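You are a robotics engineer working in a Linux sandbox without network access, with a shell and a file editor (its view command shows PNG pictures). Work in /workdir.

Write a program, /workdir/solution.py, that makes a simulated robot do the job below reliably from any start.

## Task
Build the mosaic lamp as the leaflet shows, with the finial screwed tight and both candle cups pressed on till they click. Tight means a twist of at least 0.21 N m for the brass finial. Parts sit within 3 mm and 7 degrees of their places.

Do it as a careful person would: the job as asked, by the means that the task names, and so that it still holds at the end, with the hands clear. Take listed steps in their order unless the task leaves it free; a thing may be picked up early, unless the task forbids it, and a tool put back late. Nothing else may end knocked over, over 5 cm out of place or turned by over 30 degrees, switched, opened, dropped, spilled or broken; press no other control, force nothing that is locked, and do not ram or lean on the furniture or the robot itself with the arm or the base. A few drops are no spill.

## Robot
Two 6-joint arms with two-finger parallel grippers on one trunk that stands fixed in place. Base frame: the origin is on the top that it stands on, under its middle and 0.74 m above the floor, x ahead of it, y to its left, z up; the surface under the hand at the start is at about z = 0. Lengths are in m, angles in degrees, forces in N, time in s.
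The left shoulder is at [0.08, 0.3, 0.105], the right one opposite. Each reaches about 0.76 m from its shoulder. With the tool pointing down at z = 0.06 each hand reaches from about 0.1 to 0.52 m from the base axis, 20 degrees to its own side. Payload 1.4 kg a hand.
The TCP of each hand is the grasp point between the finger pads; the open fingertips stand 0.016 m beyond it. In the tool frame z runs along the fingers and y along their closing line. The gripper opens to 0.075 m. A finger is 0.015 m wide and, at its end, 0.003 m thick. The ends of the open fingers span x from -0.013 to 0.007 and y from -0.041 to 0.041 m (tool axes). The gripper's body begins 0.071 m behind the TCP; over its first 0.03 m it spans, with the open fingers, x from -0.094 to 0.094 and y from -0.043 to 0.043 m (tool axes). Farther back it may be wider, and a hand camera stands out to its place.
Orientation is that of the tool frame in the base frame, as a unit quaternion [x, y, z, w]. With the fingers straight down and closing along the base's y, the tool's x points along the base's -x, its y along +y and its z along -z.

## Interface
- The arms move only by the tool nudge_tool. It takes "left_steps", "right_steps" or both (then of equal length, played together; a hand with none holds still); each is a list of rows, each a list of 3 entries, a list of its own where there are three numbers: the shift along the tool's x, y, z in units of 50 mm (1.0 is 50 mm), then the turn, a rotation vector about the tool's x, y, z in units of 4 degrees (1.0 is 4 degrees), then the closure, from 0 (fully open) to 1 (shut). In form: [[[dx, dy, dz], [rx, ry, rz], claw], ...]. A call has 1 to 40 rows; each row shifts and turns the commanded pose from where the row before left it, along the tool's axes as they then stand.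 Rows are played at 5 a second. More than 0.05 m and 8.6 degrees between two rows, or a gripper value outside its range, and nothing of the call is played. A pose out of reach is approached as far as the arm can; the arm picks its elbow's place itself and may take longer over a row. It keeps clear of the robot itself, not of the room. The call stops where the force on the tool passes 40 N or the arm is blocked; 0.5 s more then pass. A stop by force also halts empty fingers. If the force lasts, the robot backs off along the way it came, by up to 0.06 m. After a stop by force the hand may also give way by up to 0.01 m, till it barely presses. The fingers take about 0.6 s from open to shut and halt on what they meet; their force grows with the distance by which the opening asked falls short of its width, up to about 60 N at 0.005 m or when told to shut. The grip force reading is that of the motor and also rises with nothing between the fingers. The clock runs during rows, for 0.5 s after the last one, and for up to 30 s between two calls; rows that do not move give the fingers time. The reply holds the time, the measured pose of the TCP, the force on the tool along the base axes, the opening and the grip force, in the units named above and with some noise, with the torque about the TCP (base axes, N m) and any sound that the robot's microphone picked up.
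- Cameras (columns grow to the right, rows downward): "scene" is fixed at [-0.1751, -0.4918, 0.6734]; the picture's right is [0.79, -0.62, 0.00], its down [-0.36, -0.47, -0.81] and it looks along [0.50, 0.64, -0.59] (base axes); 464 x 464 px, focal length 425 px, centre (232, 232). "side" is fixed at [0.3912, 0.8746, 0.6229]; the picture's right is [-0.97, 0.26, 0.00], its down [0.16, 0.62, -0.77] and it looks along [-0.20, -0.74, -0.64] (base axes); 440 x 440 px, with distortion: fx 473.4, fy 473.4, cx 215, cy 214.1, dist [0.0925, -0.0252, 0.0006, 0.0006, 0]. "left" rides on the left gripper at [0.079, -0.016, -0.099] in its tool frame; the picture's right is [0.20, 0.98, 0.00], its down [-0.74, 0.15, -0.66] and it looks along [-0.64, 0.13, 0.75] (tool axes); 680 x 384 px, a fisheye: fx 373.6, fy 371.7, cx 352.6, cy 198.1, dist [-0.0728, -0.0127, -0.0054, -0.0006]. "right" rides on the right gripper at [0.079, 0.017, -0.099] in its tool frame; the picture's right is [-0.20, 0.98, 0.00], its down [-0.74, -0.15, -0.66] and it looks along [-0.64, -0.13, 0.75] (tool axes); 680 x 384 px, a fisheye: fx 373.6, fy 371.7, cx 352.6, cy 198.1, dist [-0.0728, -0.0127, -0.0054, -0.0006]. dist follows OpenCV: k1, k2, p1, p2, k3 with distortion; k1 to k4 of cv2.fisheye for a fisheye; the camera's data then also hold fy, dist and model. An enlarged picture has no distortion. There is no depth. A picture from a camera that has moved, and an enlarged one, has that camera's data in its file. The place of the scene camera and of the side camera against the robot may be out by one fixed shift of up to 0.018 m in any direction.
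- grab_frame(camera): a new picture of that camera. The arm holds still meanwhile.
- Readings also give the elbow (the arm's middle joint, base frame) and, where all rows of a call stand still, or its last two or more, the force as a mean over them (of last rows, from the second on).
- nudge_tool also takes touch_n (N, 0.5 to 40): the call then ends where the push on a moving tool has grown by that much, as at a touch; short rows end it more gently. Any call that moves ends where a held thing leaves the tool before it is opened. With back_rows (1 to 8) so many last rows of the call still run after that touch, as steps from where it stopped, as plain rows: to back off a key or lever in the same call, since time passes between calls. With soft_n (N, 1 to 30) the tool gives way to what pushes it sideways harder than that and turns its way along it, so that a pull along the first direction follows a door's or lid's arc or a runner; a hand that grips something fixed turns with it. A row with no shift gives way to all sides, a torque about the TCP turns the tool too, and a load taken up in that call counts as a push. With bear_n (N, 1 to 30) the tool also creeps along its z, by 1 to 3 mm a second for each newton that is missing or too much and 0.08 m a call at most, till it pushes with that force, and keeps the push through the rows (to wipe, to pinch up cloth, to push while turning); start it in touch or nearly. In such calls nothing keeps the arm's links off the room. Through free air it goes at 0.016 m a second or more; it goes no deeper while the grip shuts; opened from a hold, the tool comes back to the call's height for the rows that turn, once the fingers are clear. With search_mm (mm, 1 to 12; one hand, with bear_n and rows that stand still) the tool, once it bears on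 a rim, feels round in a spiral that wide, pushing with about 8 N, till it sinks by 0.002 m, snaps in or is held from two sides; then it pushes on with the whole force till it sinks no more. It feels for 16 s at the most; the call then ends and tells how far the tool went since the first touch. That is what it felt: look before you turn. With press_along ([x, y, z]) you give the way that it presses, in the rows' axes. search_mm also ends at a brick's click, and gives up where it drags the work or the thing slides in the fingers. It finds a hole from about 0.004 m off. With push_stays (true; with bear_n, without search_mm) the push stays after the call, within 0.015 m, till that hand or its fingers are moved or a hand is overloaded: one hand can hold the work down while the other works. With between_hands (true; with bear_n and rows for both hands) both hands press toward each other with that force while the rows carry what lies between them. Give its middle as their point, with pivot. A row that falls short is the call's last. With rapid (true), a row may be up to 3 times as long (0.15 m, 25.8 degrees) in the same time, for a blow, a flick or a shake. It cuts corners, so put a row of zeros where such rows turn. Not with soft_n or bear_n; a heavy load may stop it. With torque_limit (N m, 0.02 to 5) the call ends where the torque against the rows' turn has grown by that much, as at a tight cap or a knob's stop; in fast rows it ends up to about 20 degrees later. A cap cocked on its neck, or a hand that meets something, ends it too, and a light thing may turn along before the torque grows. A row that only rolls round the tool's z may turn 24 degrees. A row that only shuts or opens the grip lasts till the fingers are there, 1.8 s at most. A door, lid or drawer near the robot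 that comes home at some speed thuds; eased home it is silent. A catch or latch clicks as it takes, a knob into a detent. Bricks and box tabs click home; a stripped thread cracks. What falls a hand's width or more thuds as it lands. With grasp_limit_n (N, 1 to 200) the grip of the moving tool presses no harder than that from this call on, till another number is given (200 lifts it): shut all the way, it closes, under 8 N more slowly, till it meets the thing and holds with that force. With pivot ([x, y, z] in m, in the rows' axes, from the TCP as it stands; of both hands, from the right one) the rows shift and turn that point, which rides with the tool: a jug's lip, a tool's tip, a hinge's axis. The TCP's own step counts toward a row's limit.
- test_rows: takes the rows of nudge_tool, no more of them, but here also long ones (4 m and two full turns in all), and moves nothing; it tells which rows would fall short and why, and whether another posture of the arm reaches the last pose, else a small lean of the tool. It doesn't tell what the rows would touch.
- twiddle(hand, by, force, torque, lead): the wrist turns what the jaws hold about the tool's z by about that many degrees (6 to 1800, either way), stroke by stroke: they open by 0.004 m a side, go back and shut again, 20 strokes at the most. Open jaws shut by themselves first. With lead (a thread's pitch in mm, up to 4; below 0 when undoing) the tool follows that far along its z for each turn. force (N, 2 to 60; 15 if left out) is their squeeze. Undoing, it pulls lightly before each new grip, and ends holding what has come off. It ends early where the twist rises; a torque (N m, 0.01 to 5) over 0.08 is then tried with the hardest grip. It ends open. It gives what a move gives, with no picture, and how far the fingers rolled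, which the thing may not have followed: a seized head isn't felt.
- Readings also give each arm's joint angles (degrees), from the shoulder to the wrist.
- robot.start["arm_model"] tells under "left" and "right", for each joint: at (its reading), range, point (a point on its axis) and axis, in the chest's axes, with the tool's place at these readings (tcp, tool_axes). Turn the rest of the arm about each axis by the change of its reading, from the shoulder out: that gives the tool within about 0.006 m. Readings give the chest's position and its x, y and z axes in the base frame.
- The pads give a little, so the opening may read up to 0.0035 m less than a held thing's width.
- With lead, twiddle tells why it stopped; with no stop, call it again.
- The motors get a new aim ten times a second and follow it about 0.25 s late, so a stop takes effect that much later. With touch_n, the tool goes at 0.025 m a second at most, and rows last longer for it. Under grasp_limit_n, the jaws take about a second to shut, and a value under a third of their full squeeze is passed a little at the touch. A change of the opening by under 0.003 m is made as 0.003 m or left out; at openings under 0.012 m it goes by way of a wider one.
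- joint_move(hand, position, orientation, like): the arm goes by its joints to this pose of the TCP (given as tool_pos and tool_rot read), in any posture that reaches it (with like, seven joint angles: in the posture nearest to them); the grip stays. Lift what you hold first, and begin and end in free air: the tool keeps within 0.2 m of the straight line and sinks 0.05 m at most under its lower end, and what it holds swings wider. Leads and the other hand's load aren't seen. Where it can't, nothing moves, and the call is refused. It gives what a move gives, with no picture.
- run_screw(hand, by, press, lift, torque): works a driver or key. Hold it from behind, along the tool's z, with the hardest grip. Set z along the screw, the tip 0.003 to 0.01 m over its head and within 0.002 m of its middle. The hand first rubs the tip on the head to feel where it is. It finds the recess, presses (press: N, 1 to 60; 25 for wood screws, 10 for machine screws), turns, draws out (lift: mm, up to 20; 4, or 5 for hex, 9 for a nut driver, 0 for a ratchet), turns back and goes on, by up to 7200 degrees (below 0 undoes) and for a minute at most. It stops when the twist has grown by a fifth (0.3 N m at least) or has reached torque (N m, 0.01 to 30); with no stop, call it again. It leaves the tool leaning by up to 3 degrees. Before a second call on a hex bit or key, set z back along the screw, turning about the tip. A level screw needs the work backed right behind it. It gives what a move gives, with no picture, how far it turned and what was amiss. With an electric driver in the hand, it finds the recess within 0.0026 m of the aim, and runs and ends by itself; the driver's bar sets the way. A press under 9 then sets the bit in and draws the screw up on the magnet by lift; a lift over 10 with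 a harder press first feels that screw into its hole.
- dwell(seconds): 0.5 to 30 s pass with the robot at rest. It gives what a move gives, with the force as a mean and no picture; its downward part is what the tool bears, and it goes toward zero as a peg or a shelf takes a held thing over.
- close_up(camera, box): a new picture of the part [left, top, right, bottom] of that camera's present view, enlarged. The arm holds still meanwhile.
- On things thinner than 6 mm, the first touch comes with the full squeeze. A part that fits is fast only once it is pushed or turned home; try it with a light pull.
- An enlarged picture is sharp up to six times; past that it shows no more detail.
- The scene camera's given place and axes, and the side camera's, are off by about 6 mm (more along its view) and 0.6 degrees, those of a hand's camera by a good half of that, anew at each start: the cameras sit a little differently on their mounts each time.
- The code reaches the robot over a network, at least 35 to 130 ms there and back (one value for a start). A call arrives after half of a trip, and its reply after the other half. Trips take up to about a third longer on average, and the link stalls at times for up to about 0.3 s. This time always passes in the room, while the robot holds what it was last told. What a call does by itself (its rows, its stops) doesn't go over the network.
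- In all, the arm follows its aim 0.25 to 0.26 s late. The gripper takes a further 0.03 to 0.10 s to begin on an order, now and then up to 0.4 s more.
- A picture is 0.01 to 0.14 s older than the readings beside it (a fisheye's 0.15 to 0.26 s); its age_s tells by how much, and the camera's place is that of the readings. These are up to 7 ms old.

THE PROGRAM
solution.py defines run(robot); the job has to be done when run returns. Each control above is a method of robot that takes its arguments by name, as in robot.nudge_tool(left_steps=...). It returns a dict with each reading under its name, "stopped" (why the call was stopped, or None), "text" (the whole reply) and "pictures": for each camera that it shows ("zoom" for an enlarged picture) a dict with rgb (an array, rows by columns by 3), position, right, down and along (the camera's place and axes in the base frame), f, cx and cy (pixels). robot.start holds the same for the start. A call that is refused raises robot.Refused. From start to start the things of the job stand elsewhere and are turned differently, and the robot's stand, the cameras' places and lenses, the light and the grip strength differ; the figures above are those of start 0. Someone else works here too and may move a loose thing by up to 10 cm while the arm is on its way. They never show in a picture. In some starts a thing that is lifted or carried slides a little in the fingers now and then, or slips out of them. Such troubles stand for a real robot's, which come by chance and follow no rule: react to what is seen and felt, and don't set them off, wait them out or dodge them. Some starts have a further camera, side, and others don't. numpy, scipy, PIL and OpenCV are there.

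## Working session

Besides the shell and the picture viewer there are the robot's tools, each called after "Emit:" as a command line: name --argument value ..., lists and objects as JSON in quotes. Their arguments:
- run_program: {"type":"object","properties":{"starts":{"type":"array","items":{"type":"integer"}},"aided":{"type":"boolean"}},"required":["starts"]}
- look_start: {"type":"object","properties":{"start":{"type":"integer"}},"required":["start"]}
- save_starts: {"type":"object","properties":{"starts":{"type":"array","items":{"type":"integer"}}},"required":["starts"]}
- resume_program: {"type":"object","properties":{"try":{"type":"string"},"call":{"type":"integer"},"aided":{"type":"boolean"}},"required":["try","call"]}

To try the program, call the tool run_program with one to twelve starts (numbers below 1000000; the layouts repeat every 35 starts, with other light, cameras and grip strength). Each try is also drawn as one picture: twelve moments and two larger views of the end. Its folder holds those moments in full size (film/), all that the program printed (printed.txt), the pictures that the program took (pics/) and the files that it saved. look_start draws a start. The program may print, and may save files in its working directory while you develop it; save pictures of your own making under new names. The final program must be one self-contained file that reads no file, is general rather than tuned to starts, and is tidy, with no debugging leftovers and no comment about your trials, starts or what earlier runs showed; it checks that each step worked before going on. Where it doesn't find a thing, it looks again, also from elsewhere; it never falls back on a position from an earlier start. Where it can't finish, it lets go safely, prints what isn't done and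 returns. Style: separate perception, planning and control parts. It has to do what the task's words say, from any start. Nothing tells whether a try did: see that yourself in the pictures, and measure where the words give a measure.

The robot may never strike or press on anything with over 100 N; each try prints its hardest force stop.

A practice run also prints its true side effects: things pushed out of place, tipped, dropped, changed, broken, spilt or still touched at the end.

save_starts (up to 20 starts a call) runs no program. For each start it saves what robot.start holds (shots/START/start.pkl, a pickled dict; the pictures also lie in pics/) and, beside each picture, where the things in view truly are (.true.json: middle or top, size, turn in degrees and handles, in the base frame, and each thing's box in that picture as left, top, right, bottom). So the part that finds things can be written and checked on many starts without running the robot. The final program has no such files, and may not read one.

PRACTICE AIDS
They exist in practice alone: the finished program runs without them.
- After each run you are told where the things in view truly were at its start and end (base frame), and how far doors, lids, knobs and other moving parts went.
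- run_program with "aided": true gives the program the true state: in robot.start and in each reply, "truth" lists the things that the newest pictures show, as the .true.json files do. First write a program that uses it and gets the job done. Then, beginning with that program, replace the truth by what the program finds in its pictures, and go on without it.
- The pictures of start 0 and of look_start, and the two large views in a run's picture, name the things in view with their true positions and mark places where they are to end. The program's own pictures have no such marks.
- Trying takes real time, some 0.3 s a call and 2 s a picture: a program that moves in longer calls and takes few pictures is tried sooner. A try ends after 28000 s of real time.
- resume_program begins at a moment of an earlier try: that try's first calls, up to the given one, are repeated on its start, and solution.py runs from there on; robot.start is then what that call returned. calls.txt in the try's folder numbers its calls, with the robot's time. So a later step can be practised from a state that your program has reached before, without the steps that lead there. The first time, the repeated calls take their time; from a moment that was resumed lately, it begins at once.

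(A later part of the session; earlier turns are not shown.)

View /workdir/runs/011_start7/film.png

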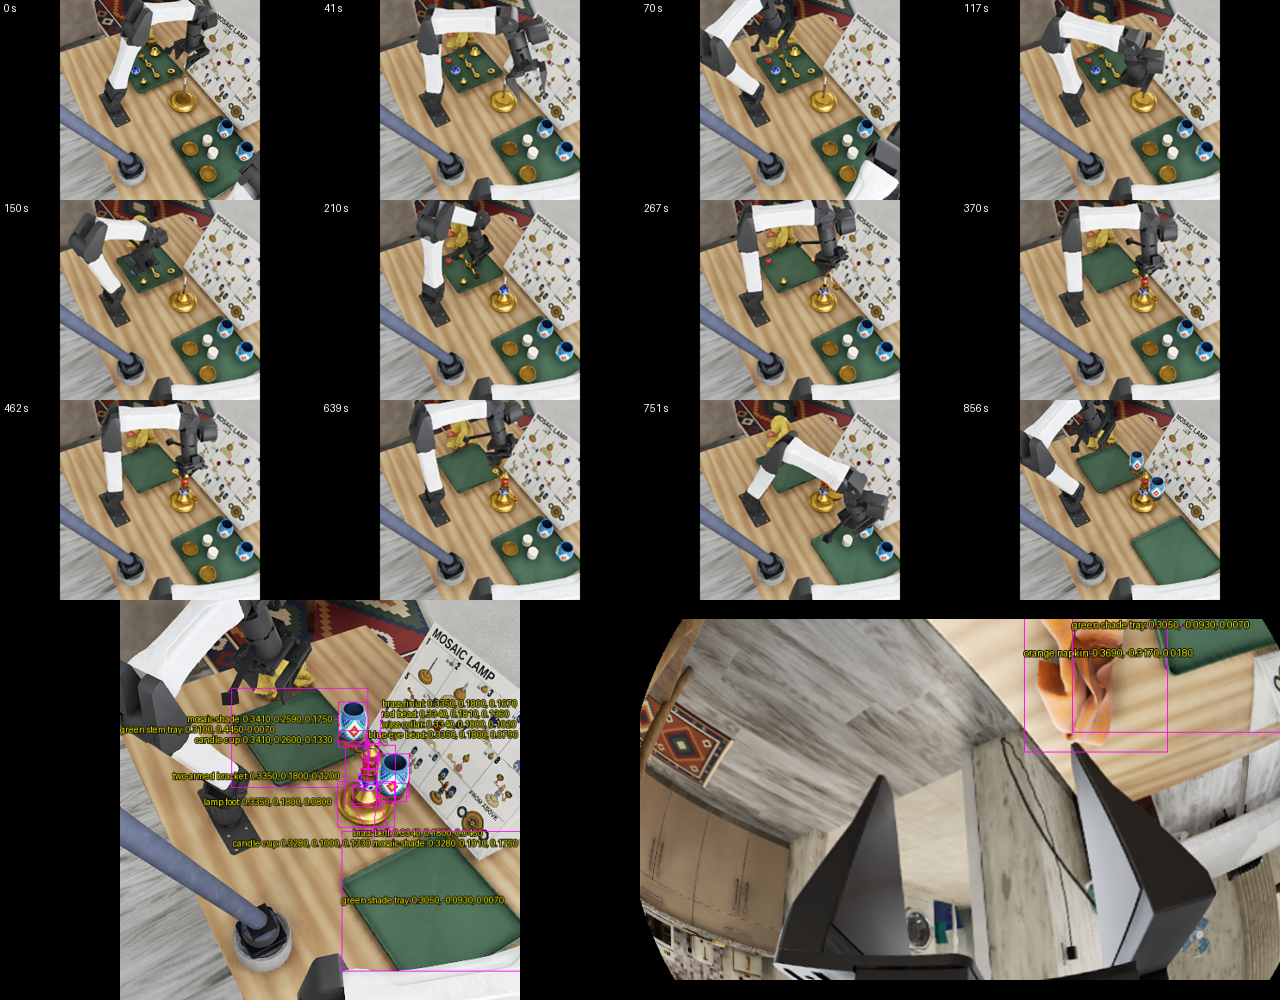

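```bash
cd /workdir && wc -l src/*.py && cat src/00_head.py src/10_geometry.py
```

```text
   25 src/00_head.py
  134 src/10_geometry.py
  139 src/20_shapes.py
   73 src/21_parts.py
  172 src/30_vision.py
   65 src/31_search.py
  148 src/35_map.py
  176 src/38_scene.py
  257 src/50_plan.py
  146 src/60_control.py
   83 src/65_skills.py
  210 src/80_job.py
 1628 total
"""Builds the mosaic lamp of the leaflet with a two-armed robot.

The hand cameras find every part by fitting its outline.  The same fits calibrate the
arms, so that the true place of the fingers, of what they hold and of the lamp is known
to a fraction of a millimetre.  Each step is checked before the next one begins.

Parts of this file: geometry, perception, planning, control, the job.
Lengths are in metres and angles in radians, unless a name or a comment says otherwise.
"""
from copy import copy
from dataclasses import dataclass, field
from itertools import islice, product

import cv2
import numpy as np
from scipy.linalg import block_diag
from scipy.spatial import ConvexHull
from scipy.spatial.transform import Rotation

MM = 0.001
DEG = np.pi / 180
UP = np.array([0.0, 0.0, 1.0])
HANDS = ("left", "right")


# ======================================================================================
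# Geometry: poses and the arms' kinematics
# ======================================================================================

def pose(position=(0, 0, 0), turn=None):
    """A 4 x 4 pose from a position and a rotation vector or matrix."""
    result = np.eye(4)
    result[:3, 3] = position
    if turn is not None:
        turn = np.asarray(turn, float)
        result[:3, :3] = turn if turn.ndim == 2 else cv2.Rodrigues(turn)[0]
    return result


def inverse(frame):
    return pose(-frame[:3, :3].T @ frame[:3, 3], frame[:3, :3].T)


def apply(frame, points):
    return np.asarray(points) @ frame[:3, :3].T + frame[:3, 3]


def moved(frame, shift, turn=(0, 0, 0)):
    """The pose shifted, and turned about its own origin, along its parent's axes."""
    return pose(frame[:3, 3] + shift, pose(turn=turn)[:3, :3] @ frame[:3, :3])


def difference(a, b):
    """The shift and turn, as one 6-vector, that bring pose b to pose a (see moved)."""
    turn = Rotation.from_matrix(a[:3, :3] @ b[:3, :3].T).as_rotvec()
    return np.r_[a[:3, 3] - b[:3, 3], turn]


def unit(vectors):
    return vectors / np.maximum(np.linalg.norm(vectors, axis=-1, keepdims=True), 1e-12)


def length(vector):
    return float(np.linalg.norm(vector))


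def turn_between(a, b):
    """The shortest rotation vector that turns direction a into direction b."""
    axis = np.cross(a, b)
    return unit(axis) * np.arctan2(length(axis), np.dot(a, b))


def tilt_of(frame):
    return float(np.arccos(np.clip(frame[2, 2], -1, 1)))


def yaw_of(frame):
    return float(np.arctan2(frame[1, 0], frame[0, 0]))


def wrap(angle, period=2 * np.pi):
    return (angle + period / 2) % period - period / 2


def covariance(shift, turn):
    return np.diag([shift] * 3 + [turn] * 3) ** 2


def lever(arm):
    """Maps a shift and turn about one point to the same motion about a point `arm` away."""
    result = np.eye(6)
    result[:3, 3:] = np.cross(arm, np.eye(3))
    return result


# Joint angles count from: upper arm upright, forearm ahead, fingers down.  Each link is
# the way to a joint from the one before, and that joint's axis.
ARM_BASE = {"left": np.array([0.06, 0.3, 0.105]), "right": np.array([0.06, -0.3, 0.105])}
LINKS = (((0, 0, 0), 2), ((0.02, 0, 0), 1), ((0, 0, 0.264), 1), ((0.245, 0, 0.06), 1),
         ((0, 0, -0.074), 0), ((0, 0, 0), 2))
FLANGE = pose((-0.044, 0, -0.1663), np.diag([-1.0, 1.0, -1.0]))
JOINT_LOW = np.array([-148, -88, -88, -178, -88, -118]) * DEG
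JOINT_HIGH = np.array([148, 118, 85, -2, 88, 118]) * DEG


def arm_chain(hand, joints):
    """The tool's pose, and a point on each joint's axis with that axis."""
    frame, points, axes = pose(ARM_BASE[hand]), [], []
    for angle, (way, axis) in zip(joints, LINKS):
        frame = frame @ pose(way, np.eye(3)[axis] * angle)
        points.append(frame[:3, 3])
        axes.append(frame[:3, axis])
    return frame @ FLANGE, np.array(points), np.array(axes)


def tool_pose(hand, joints):
    return arm_chain(hand, joints)[0]


def jacobian(hand, joints):
    """The tool's shift and turn for each joint's turn (6 x 6)."""
    tool, points, axes = arm_chain(hand, joints)
    return np.vstack([np.cross(axes, tool[:3, 3] - points).T, axes.T])


def weight_levers(hand, joints):
    """The lever with which the hand's weight turns each joint."""
    tool, points, axes = arm_chain(hand, joints)
    return -np.cross(axes, apply(tool, (-0.04, 0, -0.085)) - points)[:, 2]


def joints_for(hand, tool):
    """The elbow-up joint angles for a tool pose, or None if it is too far away."""
    wrist = tool @ inverse(FLANGE)
    x, y, z = wrist[:3, 3] - ARM_BASE[hand]
    swing = np.arctan2(y, x)
    rest = pose(turn=-swing * UP)[:3, :3] @ wrist[:3, :3]
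    pitch = np.arctan2(rest[0, 2], rest[2, 2])
    upper, fore, drop = (length(LINKS[i][0]) for i in (2, 3, 4))
    out = np.hypot(x, y) - LINKS[1][0][0] + drop * np.sin(pitch)
    up = z + drop * np.cos(pitch)
    reach = np.hypot(out, up)
    if not 0.05 < reach < upper + fore - 0.002:
        return None
    shoulder = np.arctan2(out, up) - np.arccos(
        (upper ** 2 + reach ** 2 - fore ** 2) / (2 * upper * reach))
    forearm = np.arctan2(LINKS[3][0][2], LINKS[3][0][0]) - np.arctan2(
        up - upper * np.cos(shoulder), out - upper * np.sin(shoulder))
    return np.array([swing, shoulder, forearm - shoulder, pitch - forearm,
                     -np.arcsin(np.clip(rest[1, 2], -1, 1)), np.arctan2(rest[1, 0], rest[1, 1])])


def joint_room(joints):
    """How far the joint nearest to its end is from it; below 0 if out of reach."""
    if joints is None:
        return -np.pi
    return float(min((joints - JOINT_LOW).min(), (JOINT_HIGH - joints).min()))
```

```bash
cd /workdir && cat src/20_shapes.py src/21_parts.py
```

```text
# ======================================================================================
# Geometry: solids and the edges that they show
# ======================================================================================

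class Lathe:
    """A solid of revolution about z.

    The profile lists (radius, height) in mm, from the bottom outward, upward and inward.
    A third number marks a corner that shows as an edge, and says how round it is, in mm.
    """
    CELL, BORDER = 0.1 * MM, 6 * MM

    def __init__(self, profile, x=0.0, blur=0.1):
        self.origin = np.array([x * MM, 0, 0])
        self.corners = np.array([corner[:2] for corner in profile]) * MM
        self.blur = blur * MM
        self.radius, self.top = self.corners.max(0)
        self.bottom = self.corners[:, 1].min()
        circle = np.linspace(0, 2 * np.pi, 16, endpoint=False)
        self.hull = self.origin + np.array([(r * np.cos(angle), r * np.sin(angle), z)
                                            for r, z in self.corners for angle in circle])
        sides = np.roll(self.corners, -1, 0) - self.corners
        normals = unit(sides[:, ::-1] * [1, -1])
        rings, walls = [], []
        for i, (r, z) in enumerate(self.corners):
            sharp = len(profile[i]) > 2
            for angle in np.linspace(0, 2 * np.pi, int(2 * np.pi * r / MM), endpoint=False):
                rings.append([r, z, angle, *normals[i - 1], *normals[i], sharp,
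                              profile[i][2] * MM if sharp else self.blur])
                rings[-1].append(i)  #DEV
            count = round(length(sides[i]) / MM) if normals[i, 0] > 0.05 else 0
            for share in (np.arange(count) + 0.5) / max(count, 1):
                walls.append([*(self.corners[i] + share * sides[i]), *normals[i]])
                walls[-1].append(i + share)  #DEV
        self.rings, self.walls = np.array(rings).T, np.array(walls).T
        self.tags, self.rings, self.walls = (self.rings[-1], self.walls[-1]), self.rings[:-1], self.walls[:-1]  #DEV
        size = (self.corners.max(0) - [0, self.bottom] + 2 * self.BORDER) / self.CELL
        solid = np.zeros(size[::-1].astype(int), np.uint8)
        outline = (self.corners - [0, self.bottom] + self.BORDER) / self.CELL
        outline[self.corners[:, 0] == 0, 0] = 0
        cv2.fillPoly(solid, [outline.round().astype(np.int32)], 1)
        self.depths = self.CELL * (cv2.distanceTransform(1 - solid, cv2.DIST_L2, 5)
                                   - cv2.distanceTransform(solid, cv2.DIST_L2, 5))

    def distance(self, points):
        """Distance from the surface, below 0 inside; it levels off at BORDER."""
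        x, y, z = np.moveaxis(points - self.origin, -1, 0)
        rows, columns = self.depths.shape
        row = np.clip((z - self.bottom + self.BORDER) / self.CELL + 0.5, 0, rows - 1)
        column = np.clip((np.hypot(x, y) + self.BORDER) / self.CELL + 0.5, 0, columns - 1)
        return self.depths[row.astype(int), column.astype(int)]

    def edges(self, eye):
        """Rows of point, direction and blur along the edges and the outline seen from eye."""
        x, y, height = eye - self.origin
        away, bearing = max(np.hypot(x, y), 1e-6), np.arctan2(y, x)
        r, z, angle, r1, z1, r2, z2, sharp, blur = self.rings
        out, up = away * np.cos(angle - bearing) - r, height - z
        before, after = r1 * out + z1 * up > 0, r2 * out + z2 * up > 0
        cos, sin = np.cos(angle), np.sin(angle)
        found = [np.c_[r * cos, r * sin, z, -sin, cos, 0 * r, blur]
                 [np.where(sharp > 0, before | after, before != after)]]
        tags = [self.tags[0][np.where(sharp > 0, before | after, before != after)]]  #DEV
        r, z, nr, nz = self.walls
        grazing = (nr * r - nz * (height - z)) / (nr * away)
        for side in (-1, 1):
            angle = bearing + side * np.arccos(np.clip(grazing, -1, 1))
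            cos, sin = np.cos(angle), np.sin(angle)
            found.append(np.c_[r * cos, r * sin, z, -nz * cos, -nz * sin, nr,
                               0 * r + self.blur][abs(grazing) < 1])
            tags.append(self.tags[1][abs(grazing) < 1])  #DEV
        found = np.vstack(found)
        found[:, :3] += self.origin
        found = np.c_[found, np.concatenate(tags) + 100 * self.number]  #DEV
        return found

    def hides(self, points, eye, margin):
        """Which points the solid, grown by margin, hides from the eye."""
        centre = self.origin + UP * (self.top + self.bottom) / 2
        extent = np.hypot(self.radius, (self.top - self.bottom) / 2) + abs(margin)
        rays = unit(eye - points)
        middle = ((centre - points) * rays).sum(1)
        miss = np.linalg.norm(points + rays * middle[:, None] - centre, axis=1)
        half = np.sqrt(np.maximum(extent ** 2 - miss ** 2, 0))
        near = np.maximum(middle - half, 3 * abs(margin))
        far = np.minimum(middle + half, np.linalg.norm(eye - points, axis=1))
        hit = far > near
        steps = near[hit, None] + np.outer((far - near)[hit], np.linspace(0, 1, 48) ** 1.5)
        hit[hit] = (self.distance(points[hit, None] + rays[hit, None] * steps[..., None])
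                    < margin).any(1)
        return hit


class Block:
    """A convex solid, given by its corners in mm, and the lines on it that show as edges."""

    def __init__(self, corners, lines=(), spacing=1.0):
        self.hull = np.array(corners, float) * MM
        self.planes = np.unique(ConvexHull(self.hull).equations.round(7), axis=0)
        self.lines = np.reshape(
            [np.r_[(start + share * (end - start)) * MM, unit(end - start), 0.1 * MM]
             for start, end in np.array(lines, float)
             for share in np.linspace(0.1, 0.9, round(length(end - start) / spacing))], (-1, 7))
        self.lines = np.c_[self.lines, -np.ones(len(self.lines))]  #DEV

    def edges(self, eye):
        return self.lines

    def hides(self, points, eye, margin):
        """Which points the solid, grown by margin, hides from the eye."""
        outside = points @ self.planes[:, :3].T + self.planes[:, 3] - margin
        leaving = (eye - points) @ self.planes[:, :3].T + 1e-15
        enter = np.where(leaving < 0, -outside / leaving, 0).max(1, initial=0)
        return enter < np.where(leaving > 0, -outside / leaving, 1).min(1, initial=1)


class Shape:
    """Solids that move as one.  It looks alike after each turn_period; 0 means round."""

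    def __init__(self, *solids, turn_period=0.0):
        self.solids, self.turn_period = solids, turn_period
        self.hull = np.vstack([solid.hull for solid in solids])
        self.height = self.hull[:, 2].max()
        self.radius = np.hypot(*self.hull[:, :2].T).max()
        self.middle = UP * self.height / 2
        for k, solid in enumerate(solids): solid.number = k  #DEV

    def edges(self, eye, most):
        found = thinned(np.vstack([solid.edges(eye) for solid in self.solids]), most)
        return found[~self.hides(found[:, :3], eye, -0.25 * MM)]

    def hides(self, points, eye, margin):
        return np.any([solid.hides(points, eye, margin) for solid in self.solids], axis=0)


def thinned(rows, most):
    return rows[np.linspace(0, len(rows) - 1, min(len(rows), most)).astype(int)]


# ======================================================================================
# Geometry: the lamp's parts and the gripper (sizes in mm)
# ======================================================================================

def bead(radius, height, bore, chamfer):
    limit = np.arcsin(height / 2 / radius)
    ball = [(radius * np.cos(a), height / 2 + radius * np.sin(a))
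            for a in np.linspace(-limit, limit, 15)]
    return Shape(Lathe([(bore, chamfer, 0.05), (bore + chamfer, 0, 0.05), (*ball[0], 0.05),
                        *ball[1:-1], (*ball[-1], 0.05), (bore + chamfer, height, 0.05),
                        (bore, height - chamfer, 0.05)]))


def square_bar(side, bottom, top, rounding=0.0):
    """A square bar that shows its upright edges and those of its top."""
    low, high, lid = ([(x * half, y * half, z) for x, y in ((1, 1), (-1, 1), (-1, -1), (1, -1))]
                      for half, z in ((side / 2 - rounding, bottom), (side / 2 - rounding, top),
                                      (side / 2, top)))
    return Block(low + high, [*zip(low, high), *zip(lid, lid[1:] + lid[:1])], spacing=0.4)


PEG_X = 80
PAD = [(0, 0), (13, 0), (13, 12, 0.05), (3.7, 12, 0.2), (3.7, 20, 0.1), (2.4, 21.5, 0.05), (0, 21.5)]
SHAPES = {
    "foot": Shape(
        Lathe([(0, 0.4), (62, 0.4), (62, 7.8, 0.05), (56, 11, 0.1), (51.8, 17), (42, 22.8),
               (33, 25, 0.1), (32, 29, 0.05), (0, 29)], blur=0.3),
        Block(list(product((-4.5, 4.5), (-4.5, 4.5), (29, 121)))),
        Lathe([(0, 121), (3.8, 121), (3.8, 157), (2.8, 159, 0.05), (0, 159)], blur=0.2)),
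    "bell": Shape(Lathe([(6.35, 0), (28, 0), (28, 9, 0.05), (24.5, 13.2), (20.4, 20.8), (14.8, 27.4),
                         (13, 32, 0.05), (7.85, 32, 0.05), (6.35, 30.5, 0.05)], blur=0.15)),
    "blue bead": bead(21, 34, 6.35, 1.5),
    "collar": Shape(Lathe([(6.35, 1.5, 0.05), (7.85, 0, 0.05), (14, 0), (17, 2, 0.05), (17, 10, 0.05),
                           (14, 12), (7.85, 12, 0.05), (6.35, 10.5, 0.05)], blur=0.15)),
    "bracket": Shape(
        Lathe([(0, 0), (13, 0), (13.5, 3), (13.5, 13), (13, 16, 0.05), (0, 16)], blur=0.3),
        Lathe(PAD, -PEG_X, blur=0.2), Lathe(PAD, PEG_X, blur=0.2),
        square_bar(8.7, 15.9, 16), turn_period=180 * DEG),
    "red bead": bead(15.5, 24, 4.5, 1.2),
    "finial": Shape(Lathe([(0, 0), (10.9, 0), (14.1, 5.4), (14.1, 16.8, 0.4), (4.7, 26.6, 0.1),
                           (5.9, 30.6, 0.05), (0, 39.3)], blur=0.3)),
    "cup": Shape(Lathe([(0, 0), (10.6, 0), (10.6, 12), (27.1, 14.7), (28, 27, 0.05), (25.65, 26.9, 0.05),
                        (24.8, 19.9, 0.15), (18.6, 19.95, 0.05), (18.6, 16), (0, 16)], blur=0.2)),
    "candle": Shape(Lathe([(0, 0.3), (18, 0.3), (18, 30.45, 0.05), (17.2, 32, 0.2), (0, 32)]),
                    Lathe([(0, 31.5), (0.6, 31.5), (0.6, 38.5), (0, 38.5)], blur=0.05)),
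    "shade": Shape(Lathe([(0, 0), (22.4, 0), (23, 8), (27.1, 20), (29, 34), (27.9, 48),
                          (24.4, 61), (22.3, 62), (22.3, 70, 0.05), (19.6, 70, 0.05), (19.6, 1),
                          (0, 1)], blur=0.4)),
}
SHOULDER = Shape(square_bar(7.95, -9, 0, rounding=0.14),
                 Block([(3.7 * np.cos(a), 3.7 * np.sin(a), z)
                        for a in np.arange(0, 360, 20) * DEG for z in (0.3, 38)]))
SHOULDER_HEIGHT = 121 * MM      # where the foot's square stem ends and its thread begins

OPEN = 0.075
CAMERA_MOUNT = {"left": pose((0.079, -0.0164, -0.0995), (-0.5999, -0.4874, 1.3041)),
                "right": pose((0.079, 0.0164, -0.0995), (-0.5142, -0.6328, 1.6901))}


def gripper_shape(opening):
    """The fingers and the plate behind them as a hand's camera sees them, in the tool's frame."""
    solids = [Block(list(product((-90, 9), (-70, 70), (-61, -85))))]
    for side in (-1, 1):
        tip, nail, heel, waist, shoulder, web, root, base, back = [1, side, 1] * (np.array([
            (6.1, 0, 15.2), (7, 2.5, 15.4), (-6.7, 0, 14.7), (7.3, 7.2, -12.3), (7.3, 22.7, -49.2),
            (-52.3, 1.9, -41.1), (7.3, 2.4, -64), (7.3, 23, -64), (-71, 2.4, -64)])
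            + [0, opening / 2 / MM, 0])
        solids.append(Block([tip, nail, heel, waist, root, back],
                            [(nail, waist), (tip, heel), (heel, web), (tip, nail)]))
        solids.append(Block([waist, shoulder, base, root, back], [(waist, shoulder)]))
    return Shape(*solids, turn_period=360 * DEG)
```

```bash
cd /workdir && cat src/30_vision.py src/31_search.py src/35_map.py
```

```text
# ======================================================================================
# Perception: fitting shapes to pictures
# ======================================================================================

class Picture:
    """One picture of a hand camera, plain (fisheye) or enlarged, with its lens."""

    def __init__(self, data):
        self.rgb = np.asarray(data["rgb"], np.uint8)
        self.focal = np.array([data["f"], data.get("fy", data["f"])], float)
        self.centre = np.array([data["cx"], data["cy"]], float) - 0.8
        self.size = np.array(self.rgb.shape[1::-1])
        self.angles = np.linspace(0, 1.3, 400)
        if data.get("model") == "fisheye":
            self.radii = self.angles * np.polyval([*data["dist"][::-1], 1], self.angles ** 2)
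        else:
            self.radii = np.tan(self.angles)
        self.read_pose = pose(data["position"], Rotation.from_matrix(np.c_[data["right"], data["down"], data["along"]]).as_matrix())  #DEV
        self.gradients = {}

    def project(self, points):
        """Pixels of points given in the camera's frame."""
        across = np.maximum(np.hypot(points[..., 0], points[..., 1]), 1e-12)
        radius = np.interp(np.arctan2(across, points[..., 2]), self.angles, self.radii)
        return self.centre + self.focal * points[..., :2] * (radius / across)[..., None]

    def rays(self, pixels):
        flat = (pixels - self.centre) / self.focal
        angle = np.interp(np.linalg.norm(flat, axis=-1), self.radii, self.angles)[..., None]
        return np.concatenate([unit(flat) * np.sin(angle), np.cos(angle)], -1)

    def shows(self, points, border=4):
        pixels = self.project(points)
        inside = (pixels > border) & (pixels < self.size - 1 - border)
        return inside.all(-1) & (unit(points)[..., 2] > 0.6)

    def box_round(self, points):
        """A square round those of the points that are in view; None if it takes up the view."""
        pixels = self.project(points[self.shows(points, -10)])
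        side = max(np.ptp(pixels, axis=0).max() + 40, 140) if len(pixels) else np.inf
        if side > self.size.min():
            return None
        corner = np.clip((pixels.min(0) + pixels.max(0) - side) / 2, 0, self.size - side)
        return [int(value) for value in (*corner, *(corner.astype(int) + side))]

    def edge_strength(self, pixels, normals, blur):
        """How much more the colour changes across than along each given edge, per pixel."""
        if blur not in self.gradients:
            smooth = cv2.GaussianBlur(np.sqrt(self.rgb + np.float32(20)), (0, 0), blur)
            dx, dy = (cv2.Scharr(smooth, -1, *order, scale=blur / 32) for order in ((1, 0), (0, 1)))
            self.gradients[blur] = np.dstack([(dx * dx - dy * dy).sum(2), (2 * dx * dy).sum(2)])
        tensor = cv2.remap(self.gradients[blur], pixels.astype(np.float32), None, cv2.INTER_CUBIC)
        x, y = normals[..., 0], normals[..., 1]
        return np.sqrt(np.maximum(tensor[..., 0] * (x * x - y * y) + tensor[..., 1] * 2 * x * y, 0))


@dataclass
class Fit:
    """A shape's pose in a camera's frame, as one picture shows it."""
    pose: np.ndarray
    root: np.ndarray      # root @ difference(other pose, pose) + rest is the misfit in sigmas
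    rest: np.ndarray
    score: float          # the share of the edges in view that were found
    seen: float           # the share of the edges that nothing else hides


class Outline:
    """The edges that a shape shows at a pose in a picture; screens are (thing, pose)."""

    def __init__(self, picture, shape, at, screens, most=300):
        edges = shape.edges(inverse(at)[:3, 3], 2 * most)
        points = apply(at, edges[:, :3])
        free = picture.shows(points)
        for screen, where in screens:
            back = inverse(where)
            free[free] = ~screen.hides(apply(back, points[free]), back[:3, 3], 0.8 * MM)
        self.picture, self.seen = picture, free.mean()
        self.edges = thinned(edges[free], most)

    def at(self, frame):
        """Pixels, normals, their change with the pose, and pixels per metre of the edges."""
        points = apply(frame, self.edges[:, :3])
        pixels = self.picture.project(points)
        slopes = (self.picture.project(points[:, None] + 1e-5 * np.eye(3)) - pixels[:, None]) / 1e-5
        along = np.einsum("ni,nij->nj", self.edges[:, 3:6] @ frame[:3, :3].T, slopes)
        normals = unit(along[:, ::-1] * [1, -1])
        by_shift = np.einsum("nij,nj->ni", slopes, normals)
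        change = np.c_[by_shift, np.cross(points - frame[:3, 3], by_shift)]
        return pixels, normals, change, np.linalg.norm(by_shift, axis=1)


def slide_to_edges(outline, at, reach):
    """The pose slid across the line of sight, by up to reach, to where edges match best."""
    picture = outline.picture
    pixels, normals, _, scale = outline.at(at)
    pick = slice(None, None, max(1, len(pixels) // 120))
    span = reach * np.median(scale)
    blur = 1.0 if span < 24 else 2.0 if span < 60 else 3.0
    steps = np.arange(-np.ceil(span / blur), np.ceil(span / blur) + 1) * blur
    shifts = np.array([s for s in product(steps, steps) if np.hypot(*s) <= span + blur])
    strength = picture.edge_strength(pixels[pick, None] + shifts, normals[pick, None], blur)
    match = (strength / (strength + 0.6)).mean(0)
    best = shifts[np.argmax(match * (1 - 0.15 * (shifts ** 2).sum(1) / (span + blur) ** 2))]
    middle = apply(at, outline.edges[:, :3].mean(0))
    return moved(at, picture.rays(picture.project(middle) + best) * length(middle) - middle)


def nearest_edges(picture, pixels, normals, window, blur):
    """For each model edge the way, in pixels along its normal, to an edge, and its strength."""
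    steps = np.linspace(-1.5, 1.5, 25) * window[:, None]
    strength = picture.edge_strength(pixels[:, None] + steps[..., None] * normals[:, None],
                                     normals[:, None], blur)
    left, middle, right = strength[:, :-2], strength[:, 1:-1], strength[:, 2:]
    appeal = np.sqrt(middle) * np.exp(-0.5 * (steps[:, 1:-1] / window[:, None]) ** 2)
    appeal *= (middle >= left) & (middle > right)
    best = np.arange(len(pixels)), appeal.argmax(1)
    bend = np.maximum(2 * middle[best] - left[best] - right[best], 1e-6)
    way = steps[:, 1:-1][best] + np.clip((right[best] - left[best]) / bend, -1, 1) * window / 16
    return way, middle[best] * (appeal[best] > 0)


def model_error(at, pixels, scale):
    """The covariance of a fit's errors that do not average out over its edges."""
    size = length(pixels.std(0))
    along = at[:3, 3] * (0.002 + 0.2 / size)
    across = 0.05 * MM + 0.15 / np.median(scale)
    return block_diag(np.outer(along, along) + across ** 2 * np.eye(3),
                      (0.2 * DEG + 0.4 / size) ** 2 * np.eye(3))


def fit_shape(picture, shape, guess, spread, screens=(), reach=0.0):
    """Fits a shape to a picture, from a guessed pose in the camera's frame.

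    spread is the guess's covariance (6 x 6) and reach how far to look across the line of
    sight first.  Gives None if too little of the shape is in view.
    """
    at, prior = guess, np.linalg.inv(spread)
    outline = Outline(picture, shape, at, screens)
    if reach and len(outline.edges) >= 20:
        at = slide_to_edges(outline, at, reach)
    for window, renew in ((1.0, reach > 0), (0.8, False), (0.5, True), (0.3, False), (0.2, True),
                          (0.15, False), (0.15, False)):
        if renew:
            outline = Outline(picture, shape, at, screens)
        if len(outline.edges) < 20:
            return None
        pixels, normals, change, scale = outline.at(at)
        blur = outline.edges[:, 6] * scale
        way, strength = nearest_edges(picture, pixels, normals,
                                      1 + window * (1 + MM * scale) + blur, 0.7 if window < 0.6 else 1.0)
        sigma = np.hypot(0.3 + 0.3 * window * (1 + MM * scale), blur)
        clear = strength ** 2 / (strength ** 2 + 0.2 ** 2)
        step, off = np.zeros(6), difference(at, guess)
        for _ in range(4):
            agree = 1 / (1 + ((way - change @ step) / (1.5 * sigma)) ** 2) ** 2
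            rows = change * (0.1 * clear * agree / sigma ** 2)[:, None]
            knowledge = rows.T @ change
            step = np.linalg.solve(knowledge + prior, rows.T @ way - prior @ off)
        at = moved(at, step[:3], step[3:])
    root = np.linalg.cholesky(knowledge + np.diag([1, 1, 1, 0.01, 0.01, 0.01])).T
    rest = np.linalg.solve(root.T, knowledge @ step - rows.T @ way)
    doubt = np.linalg.inv(np.linalg.cholesky(
        np.eye(6) + root @ model_error(at, pixels, scale) @ root.T))
    fit = Fit(at, doubt @ root, doubt @ rest, float((clear * np.sqrt(agree)).mean()), outline.seen)
    fit.dbg = (outline, pixels, normals, way, strength, agree * clear, change, step)  #DEV
    return fit


def best_of(fits):
    return max(filter(None, fits), key=lambda fit: fit.score, default=None)


# ======================================================================================
# Perception: searching a picture for parts
# ======================================================================================

SEARCH_CELL = 0.03
COLOUR_OF = {"blue bead": "blue", "red bead": "red", "candle": "white", "shade": "blue"}


def colour_mask(picture, colour):
    red, green, blue = np.moveaxis(cv2.blur(picture.rgb, (3, 3)) + np.float32(6), 2, 0)
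    return {"brass": (blue < 0.62 * green) & (red > 0.85 * green) & (red < 2.2 * green),
            "blue": (blue > 1.3 * red) & (blue > 1.05 * green),
            "red": (red > 1.8 * green) & (red > 1.8 * blue),
            "white": (green > 70) & (blue > 0.66 * red) & (red > 0.8 * green)}[colour]


def outline_match(picture, camera, shape, at, placings):
    """How well edges back the outline that a shape has at a pose, for placings near that."""
    edges = shape.edges(apply(inverse(at), camera[:3, 3]), 90)
    seen = inverse(camera) @ placings
    points, along = (np.einsum("kij,nj->nki", seen[:, :3, :3], edges[:, i:i + 3]) for i in (0, 3))
    pixels = picture.project(points + seen[:, :3, 3])
    ahead = picture.project(points + seen[:, :3, 3] + MM * along) - pixels
    strength = picture.edge_strength(pixels, unit(ahead[..., ::-1] * [1, -1]), 1.5)
    return (strength / (strength + 0.6)).mean(0)


def likely_places(picture, camera, kind, spots, is_vacant):
    """The likeliest upright poses of a part near the given spots, by colour and outline."""
    shape = SHAPES[kind]
    core = Shape(shape.solids[0])
    mask = colour_mask(picture, COLOUR_OF.get(kind, "brass")).astype(np.float32)
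    probes = core.middle + 0.75 * (thinned(core.hull, 23) - core.middle)
    share = 0.6 if kind == "candle" else 0.35
    steps = np.arange(-SEARCH_CELL / 2, SEARCH_CELL / 2, 2 * MM)
    cell = np.array(list(product(steps, steps, [0])))
    back, found = inverse(camera), []
    for spot in spots[picture.shows(apply(back, spots + core.middle), -20)]:
        pixels = picture.project(apply(back, (spot + cell)[:, None] + probes)).astype(np.float32)
        places = spot + cell[cv2.remap(mask, pixels, None, cv2.INTER_NEAREST).mean(1) > share]
        if len(places):
            placings = np.tile(np.eye(4), (len(places), 1, 1))
            placings[:, :3, 3] = places
            match = outline_match(picture, camera, core, pose(spot), placings)
            found.append((match.max(), places[match.argmax()]))
    peaks = []
    for match, place in sorted(found, key=lambda entry: -entry[0]):
        if (len(peaks) < 3 and match > 0.22 and is_vacant(place, core.radius)
                and all(length(place - peak) > 1.6 * core.radius for peak in peaks)):
            peaks.append(place)
    for place in peaks:
        turned = [pose(place, yaw * UP) for yaw in np.arange(0, shape.turn_period or DEG, 4 * DEG)]
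        yield max(turned, key=lambda at: outline_match(picture, camera, shape, at, at[None])[0])


def fit_fingers(picture, hand, opening):
    """Fits the tool's pose in its own camera's frame, by the fingers' outline."""
    shape, mount = gripper_shape(opening), CAMERA_MOUNT[hand]
    across, along = np.arange(-7, 7.1, 0.7) * MM, np.arange(-14, 14.1, 1.4) * MM
    placings = np.array([pose(mount[:3, :3] @ shift) for shift in product(across, across, along)])
    match = outline_match(picture, mount, shape, np.eye(4), placings)
    return fit_shape(picture, shape, inverse(mount) @ placings[match.argmax()],
                     covariance(5 * MM, 0.3 * DEG))


# ======================================================================================
# Perception: one estimate of the arms' errors and the parts' places, from all pictures
# ======================================================================================

@dataclass(eq=False)
class View:
    """Where a picture was taken: the joints as read, and the unknowns for their play."""
    hand: str
    joints: np.ndarray
    play: np.ndarray


@dataclass(eq=False)
class Mark:
    """A pose at which something stands still: a first guess, and the unknowns that mend it."""
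    guess: np.ndarray
    unknowns: np.ndarray


@dataclass(eq=False)
class Sighting:
    """A mark (or with none, the hand's own fingers) as fitted in a view."""
    view: View
    mark: Mark
    fit: Fit
    linear: tuple = None


class Estimate:
    """Least squares over all sightings.

    For each arm it holds the offsets of its joints, their sag, and the errors in the pose
    of its base and of its camera.  Poses in the room that come from here are true ones.
    """
    ARM_SIGMAS = np.r_[np.array([1.5, 0.7, 0.7, 2.5, 1.5, 2.5]) * DEG,
                       1e-6, 0.01, 0.01, 0.04, 0.04, 0.04,
                       np.array([10, 8, 5]) * MM, np.array([0.3, 0.3, 0.3]) * DEG,
                       np.array([2.2, 2.2, 4.5]) * MM, np.array([0.2, 0.2, 0.2]) * DEG]
    PLAY_SIGMAS = np.array([0.13, 0.05, 0.05, 0.1, 0.1, 0.12]) * DEG
    USUAL_SAG = np.array([0, 0.016, 0.005, 0.11, 0.11, 0.05])

    def __init__(self):
        self.values, self.sigmas, self.spread = np.zeros(0), np.zeros(0), np.zeros((0, 0))
        self.arms = {hand: self.new_unknowns(self.ARM_SIGMAS) for hand in HANDS}
        self.sightings = []

    def new_unknowns(self, sigmas):
        self.values = np.r_[self.values, np.zeros(len(sigmas))]
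        self.sigmas = np.r_[self.sigmas, sigmas]
        self.spread = block_diag(self.spread, np.diag(sigmas) ** 2)
        return np.arange(len(self.values) - len(sigmas), len(self.values))

    def new_view(self, hand, joints):
        return View(hand, joints, self.new_unknowns(self.PLAY_SIGMAS))

    def new_mark(self, guess, sigmas):
        return Mark(guess, self.new_unknowns(sigmas))

    def place(self, mark):
        return moved(mark.guess, *self.values[mark.unknowns].reshape(2, 3))

    def base(self, hand):
        shift, turn = self.values[self.arms[hand][12:18]].reshape(2, 3)
        return pose(ARM_BASE[hand] + shift, turn) @ pose(-ARM_BASE[hand])

    def mount(self, hand):
        return CAMERA_MOUNT[hand] @ pose(*self.values[self.arms[hand][18:]].reshape(2, 3))

    def joint_errors(self, hand, joints, view=None):
        offsets, sag = self.values[self.arms[hand][:12]].reshape(2, 6)
        play = self.values[view.play] if view else 0
        return offsets + (self.USUAL_SAG + sag) * weight_levers(hand, joints) + play

    def tool(self, hand, joints, view=None):
        """The tool's true pose at these readings, with the joints' play as in the view."""
        return self.base(hand) @ tool_pose(hand, joints + self.joint_errors(hand, joints, view))

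    def joints(self, hand, tool, view=None):
        """The readings at which the tool truly has this pose, or None."""
        joints = joints_for(hand, inverse(self.base(hand)) @ tool)
        if joints is None:
            return None
        return joints - self.joint_errors(hand, joints - self.values[self.arms[hand][:6]], view)

    def camera(self, view):
        return self.tool(view.hand, view.joints, view) @ self.mount(view.hand)

    def predict(self, view, mark):
        """A mark's pose in the camera's frame, the unknowns behind it and its slopes by them."""
        hand, arm = view.hand, self.arms[view.hand]
        if mark is None:
            seen = inverse(self.mount(hand))
            return seen, arm[18:], -lever(seen[:3, 3])
        back, place = inverse(self.camera(view)), self.place(mark)
        seen, into_camera = back @ place, block_diag(back[:3, :3], back[:3, :3])
        joints = view.joints + self.joint_errors(hand, view.joints, view)
        by_joints = (lever(place[:3, 3] - self.tool(hand, view.joints, view)[:3, 3])
                     @ jacobian(hand, joints))
        by_arm = np.c_[by_joints, by_joints, by_joints * weight_levers(hand, view.joints),
                       lever(place[:3, 3] - ARM_BASE[hand])]
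        return (seen, np.r_[view.play, arm, mark.unknowns],
                np.c_[-into_camera @ by_arm, -lever(seen[:3, 3]), into_camera])

    def expect(self, view, mark):
        """A mark's pose in the camera's frame, and its covariance."""
        seen, unknowns, slopes = self.predict(view, mark)
        return seen, slopes @ self.spread[np.ix_(unknowns, unknowns)] @ slopes.T

    def surprise(self, view, mark, fit):
        """By how many sigmas a fit differs from what was expected of the mark."""
        seen, spread = self.expect(view, mark)
        misfit = fit.root @ difference(seen, fit.pose) + fit.rest
        return np.sqrt(misfit @ np.linalg.solve(np.eye(6) + fit.root @ spread @ fit.root.T, misfit))

    def add(self, view, mark, fit):
        self.sightings.append(Sighting(view, mark, fit))
        for _ in range(6):
            if self.improve() < 0.001:
                break

    def improve(self):
        """One robust Gauss-Newton step; gives its size."""
        knowledge, pull = np.diag(self.sigmas ** -2), -self.values / self.sigmas ** 2
        for sighting in self.sightings:
            is_new = sighting.linear is None
            unknowns, misfit, slopes = self.misfit(sighting)
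            weight = 1 if is_new else 1 / (1 + misfit @ misfit / 25)
            knowledge[np.ix_(unknowns, unknowns)] += weight * slopes.T @ slopes
            pull[unknowns] -= weight * slopes.T @ misfit
        scale = np.outer(self.sigmas, self.sigmas)
        self.spread = np.linalg.inv(knowledge * scale) * scale
        step = self.spread @ pull
        self.values = self.values + step
        return abs(step).max()

    def misfit(self, sighting):
        """A sighting's unknowns, misfit and slopes; worked out anew when the unknowns change."""
        if sighting.linear:
            unknowns, values, misfit, slopes = sighting.linear
            if abs(self.values[unknowns] - values).max() < 0.003:
                return unknowns, misfit + slopes @ (self.values[unknowns] - values), slopes
        fit = sighting.fit
        seen, unknowns, slopes = self.predict(sighting.view, sighting.mark)
        misfit, slopes = fit.root @ difference(seen, fit.pose) + fit.rest, fit.root @ slopes
        sighting.linear = unknowns, self.values[unknowns], misfit, slopes
        return unknowns, misfit, slopes
```

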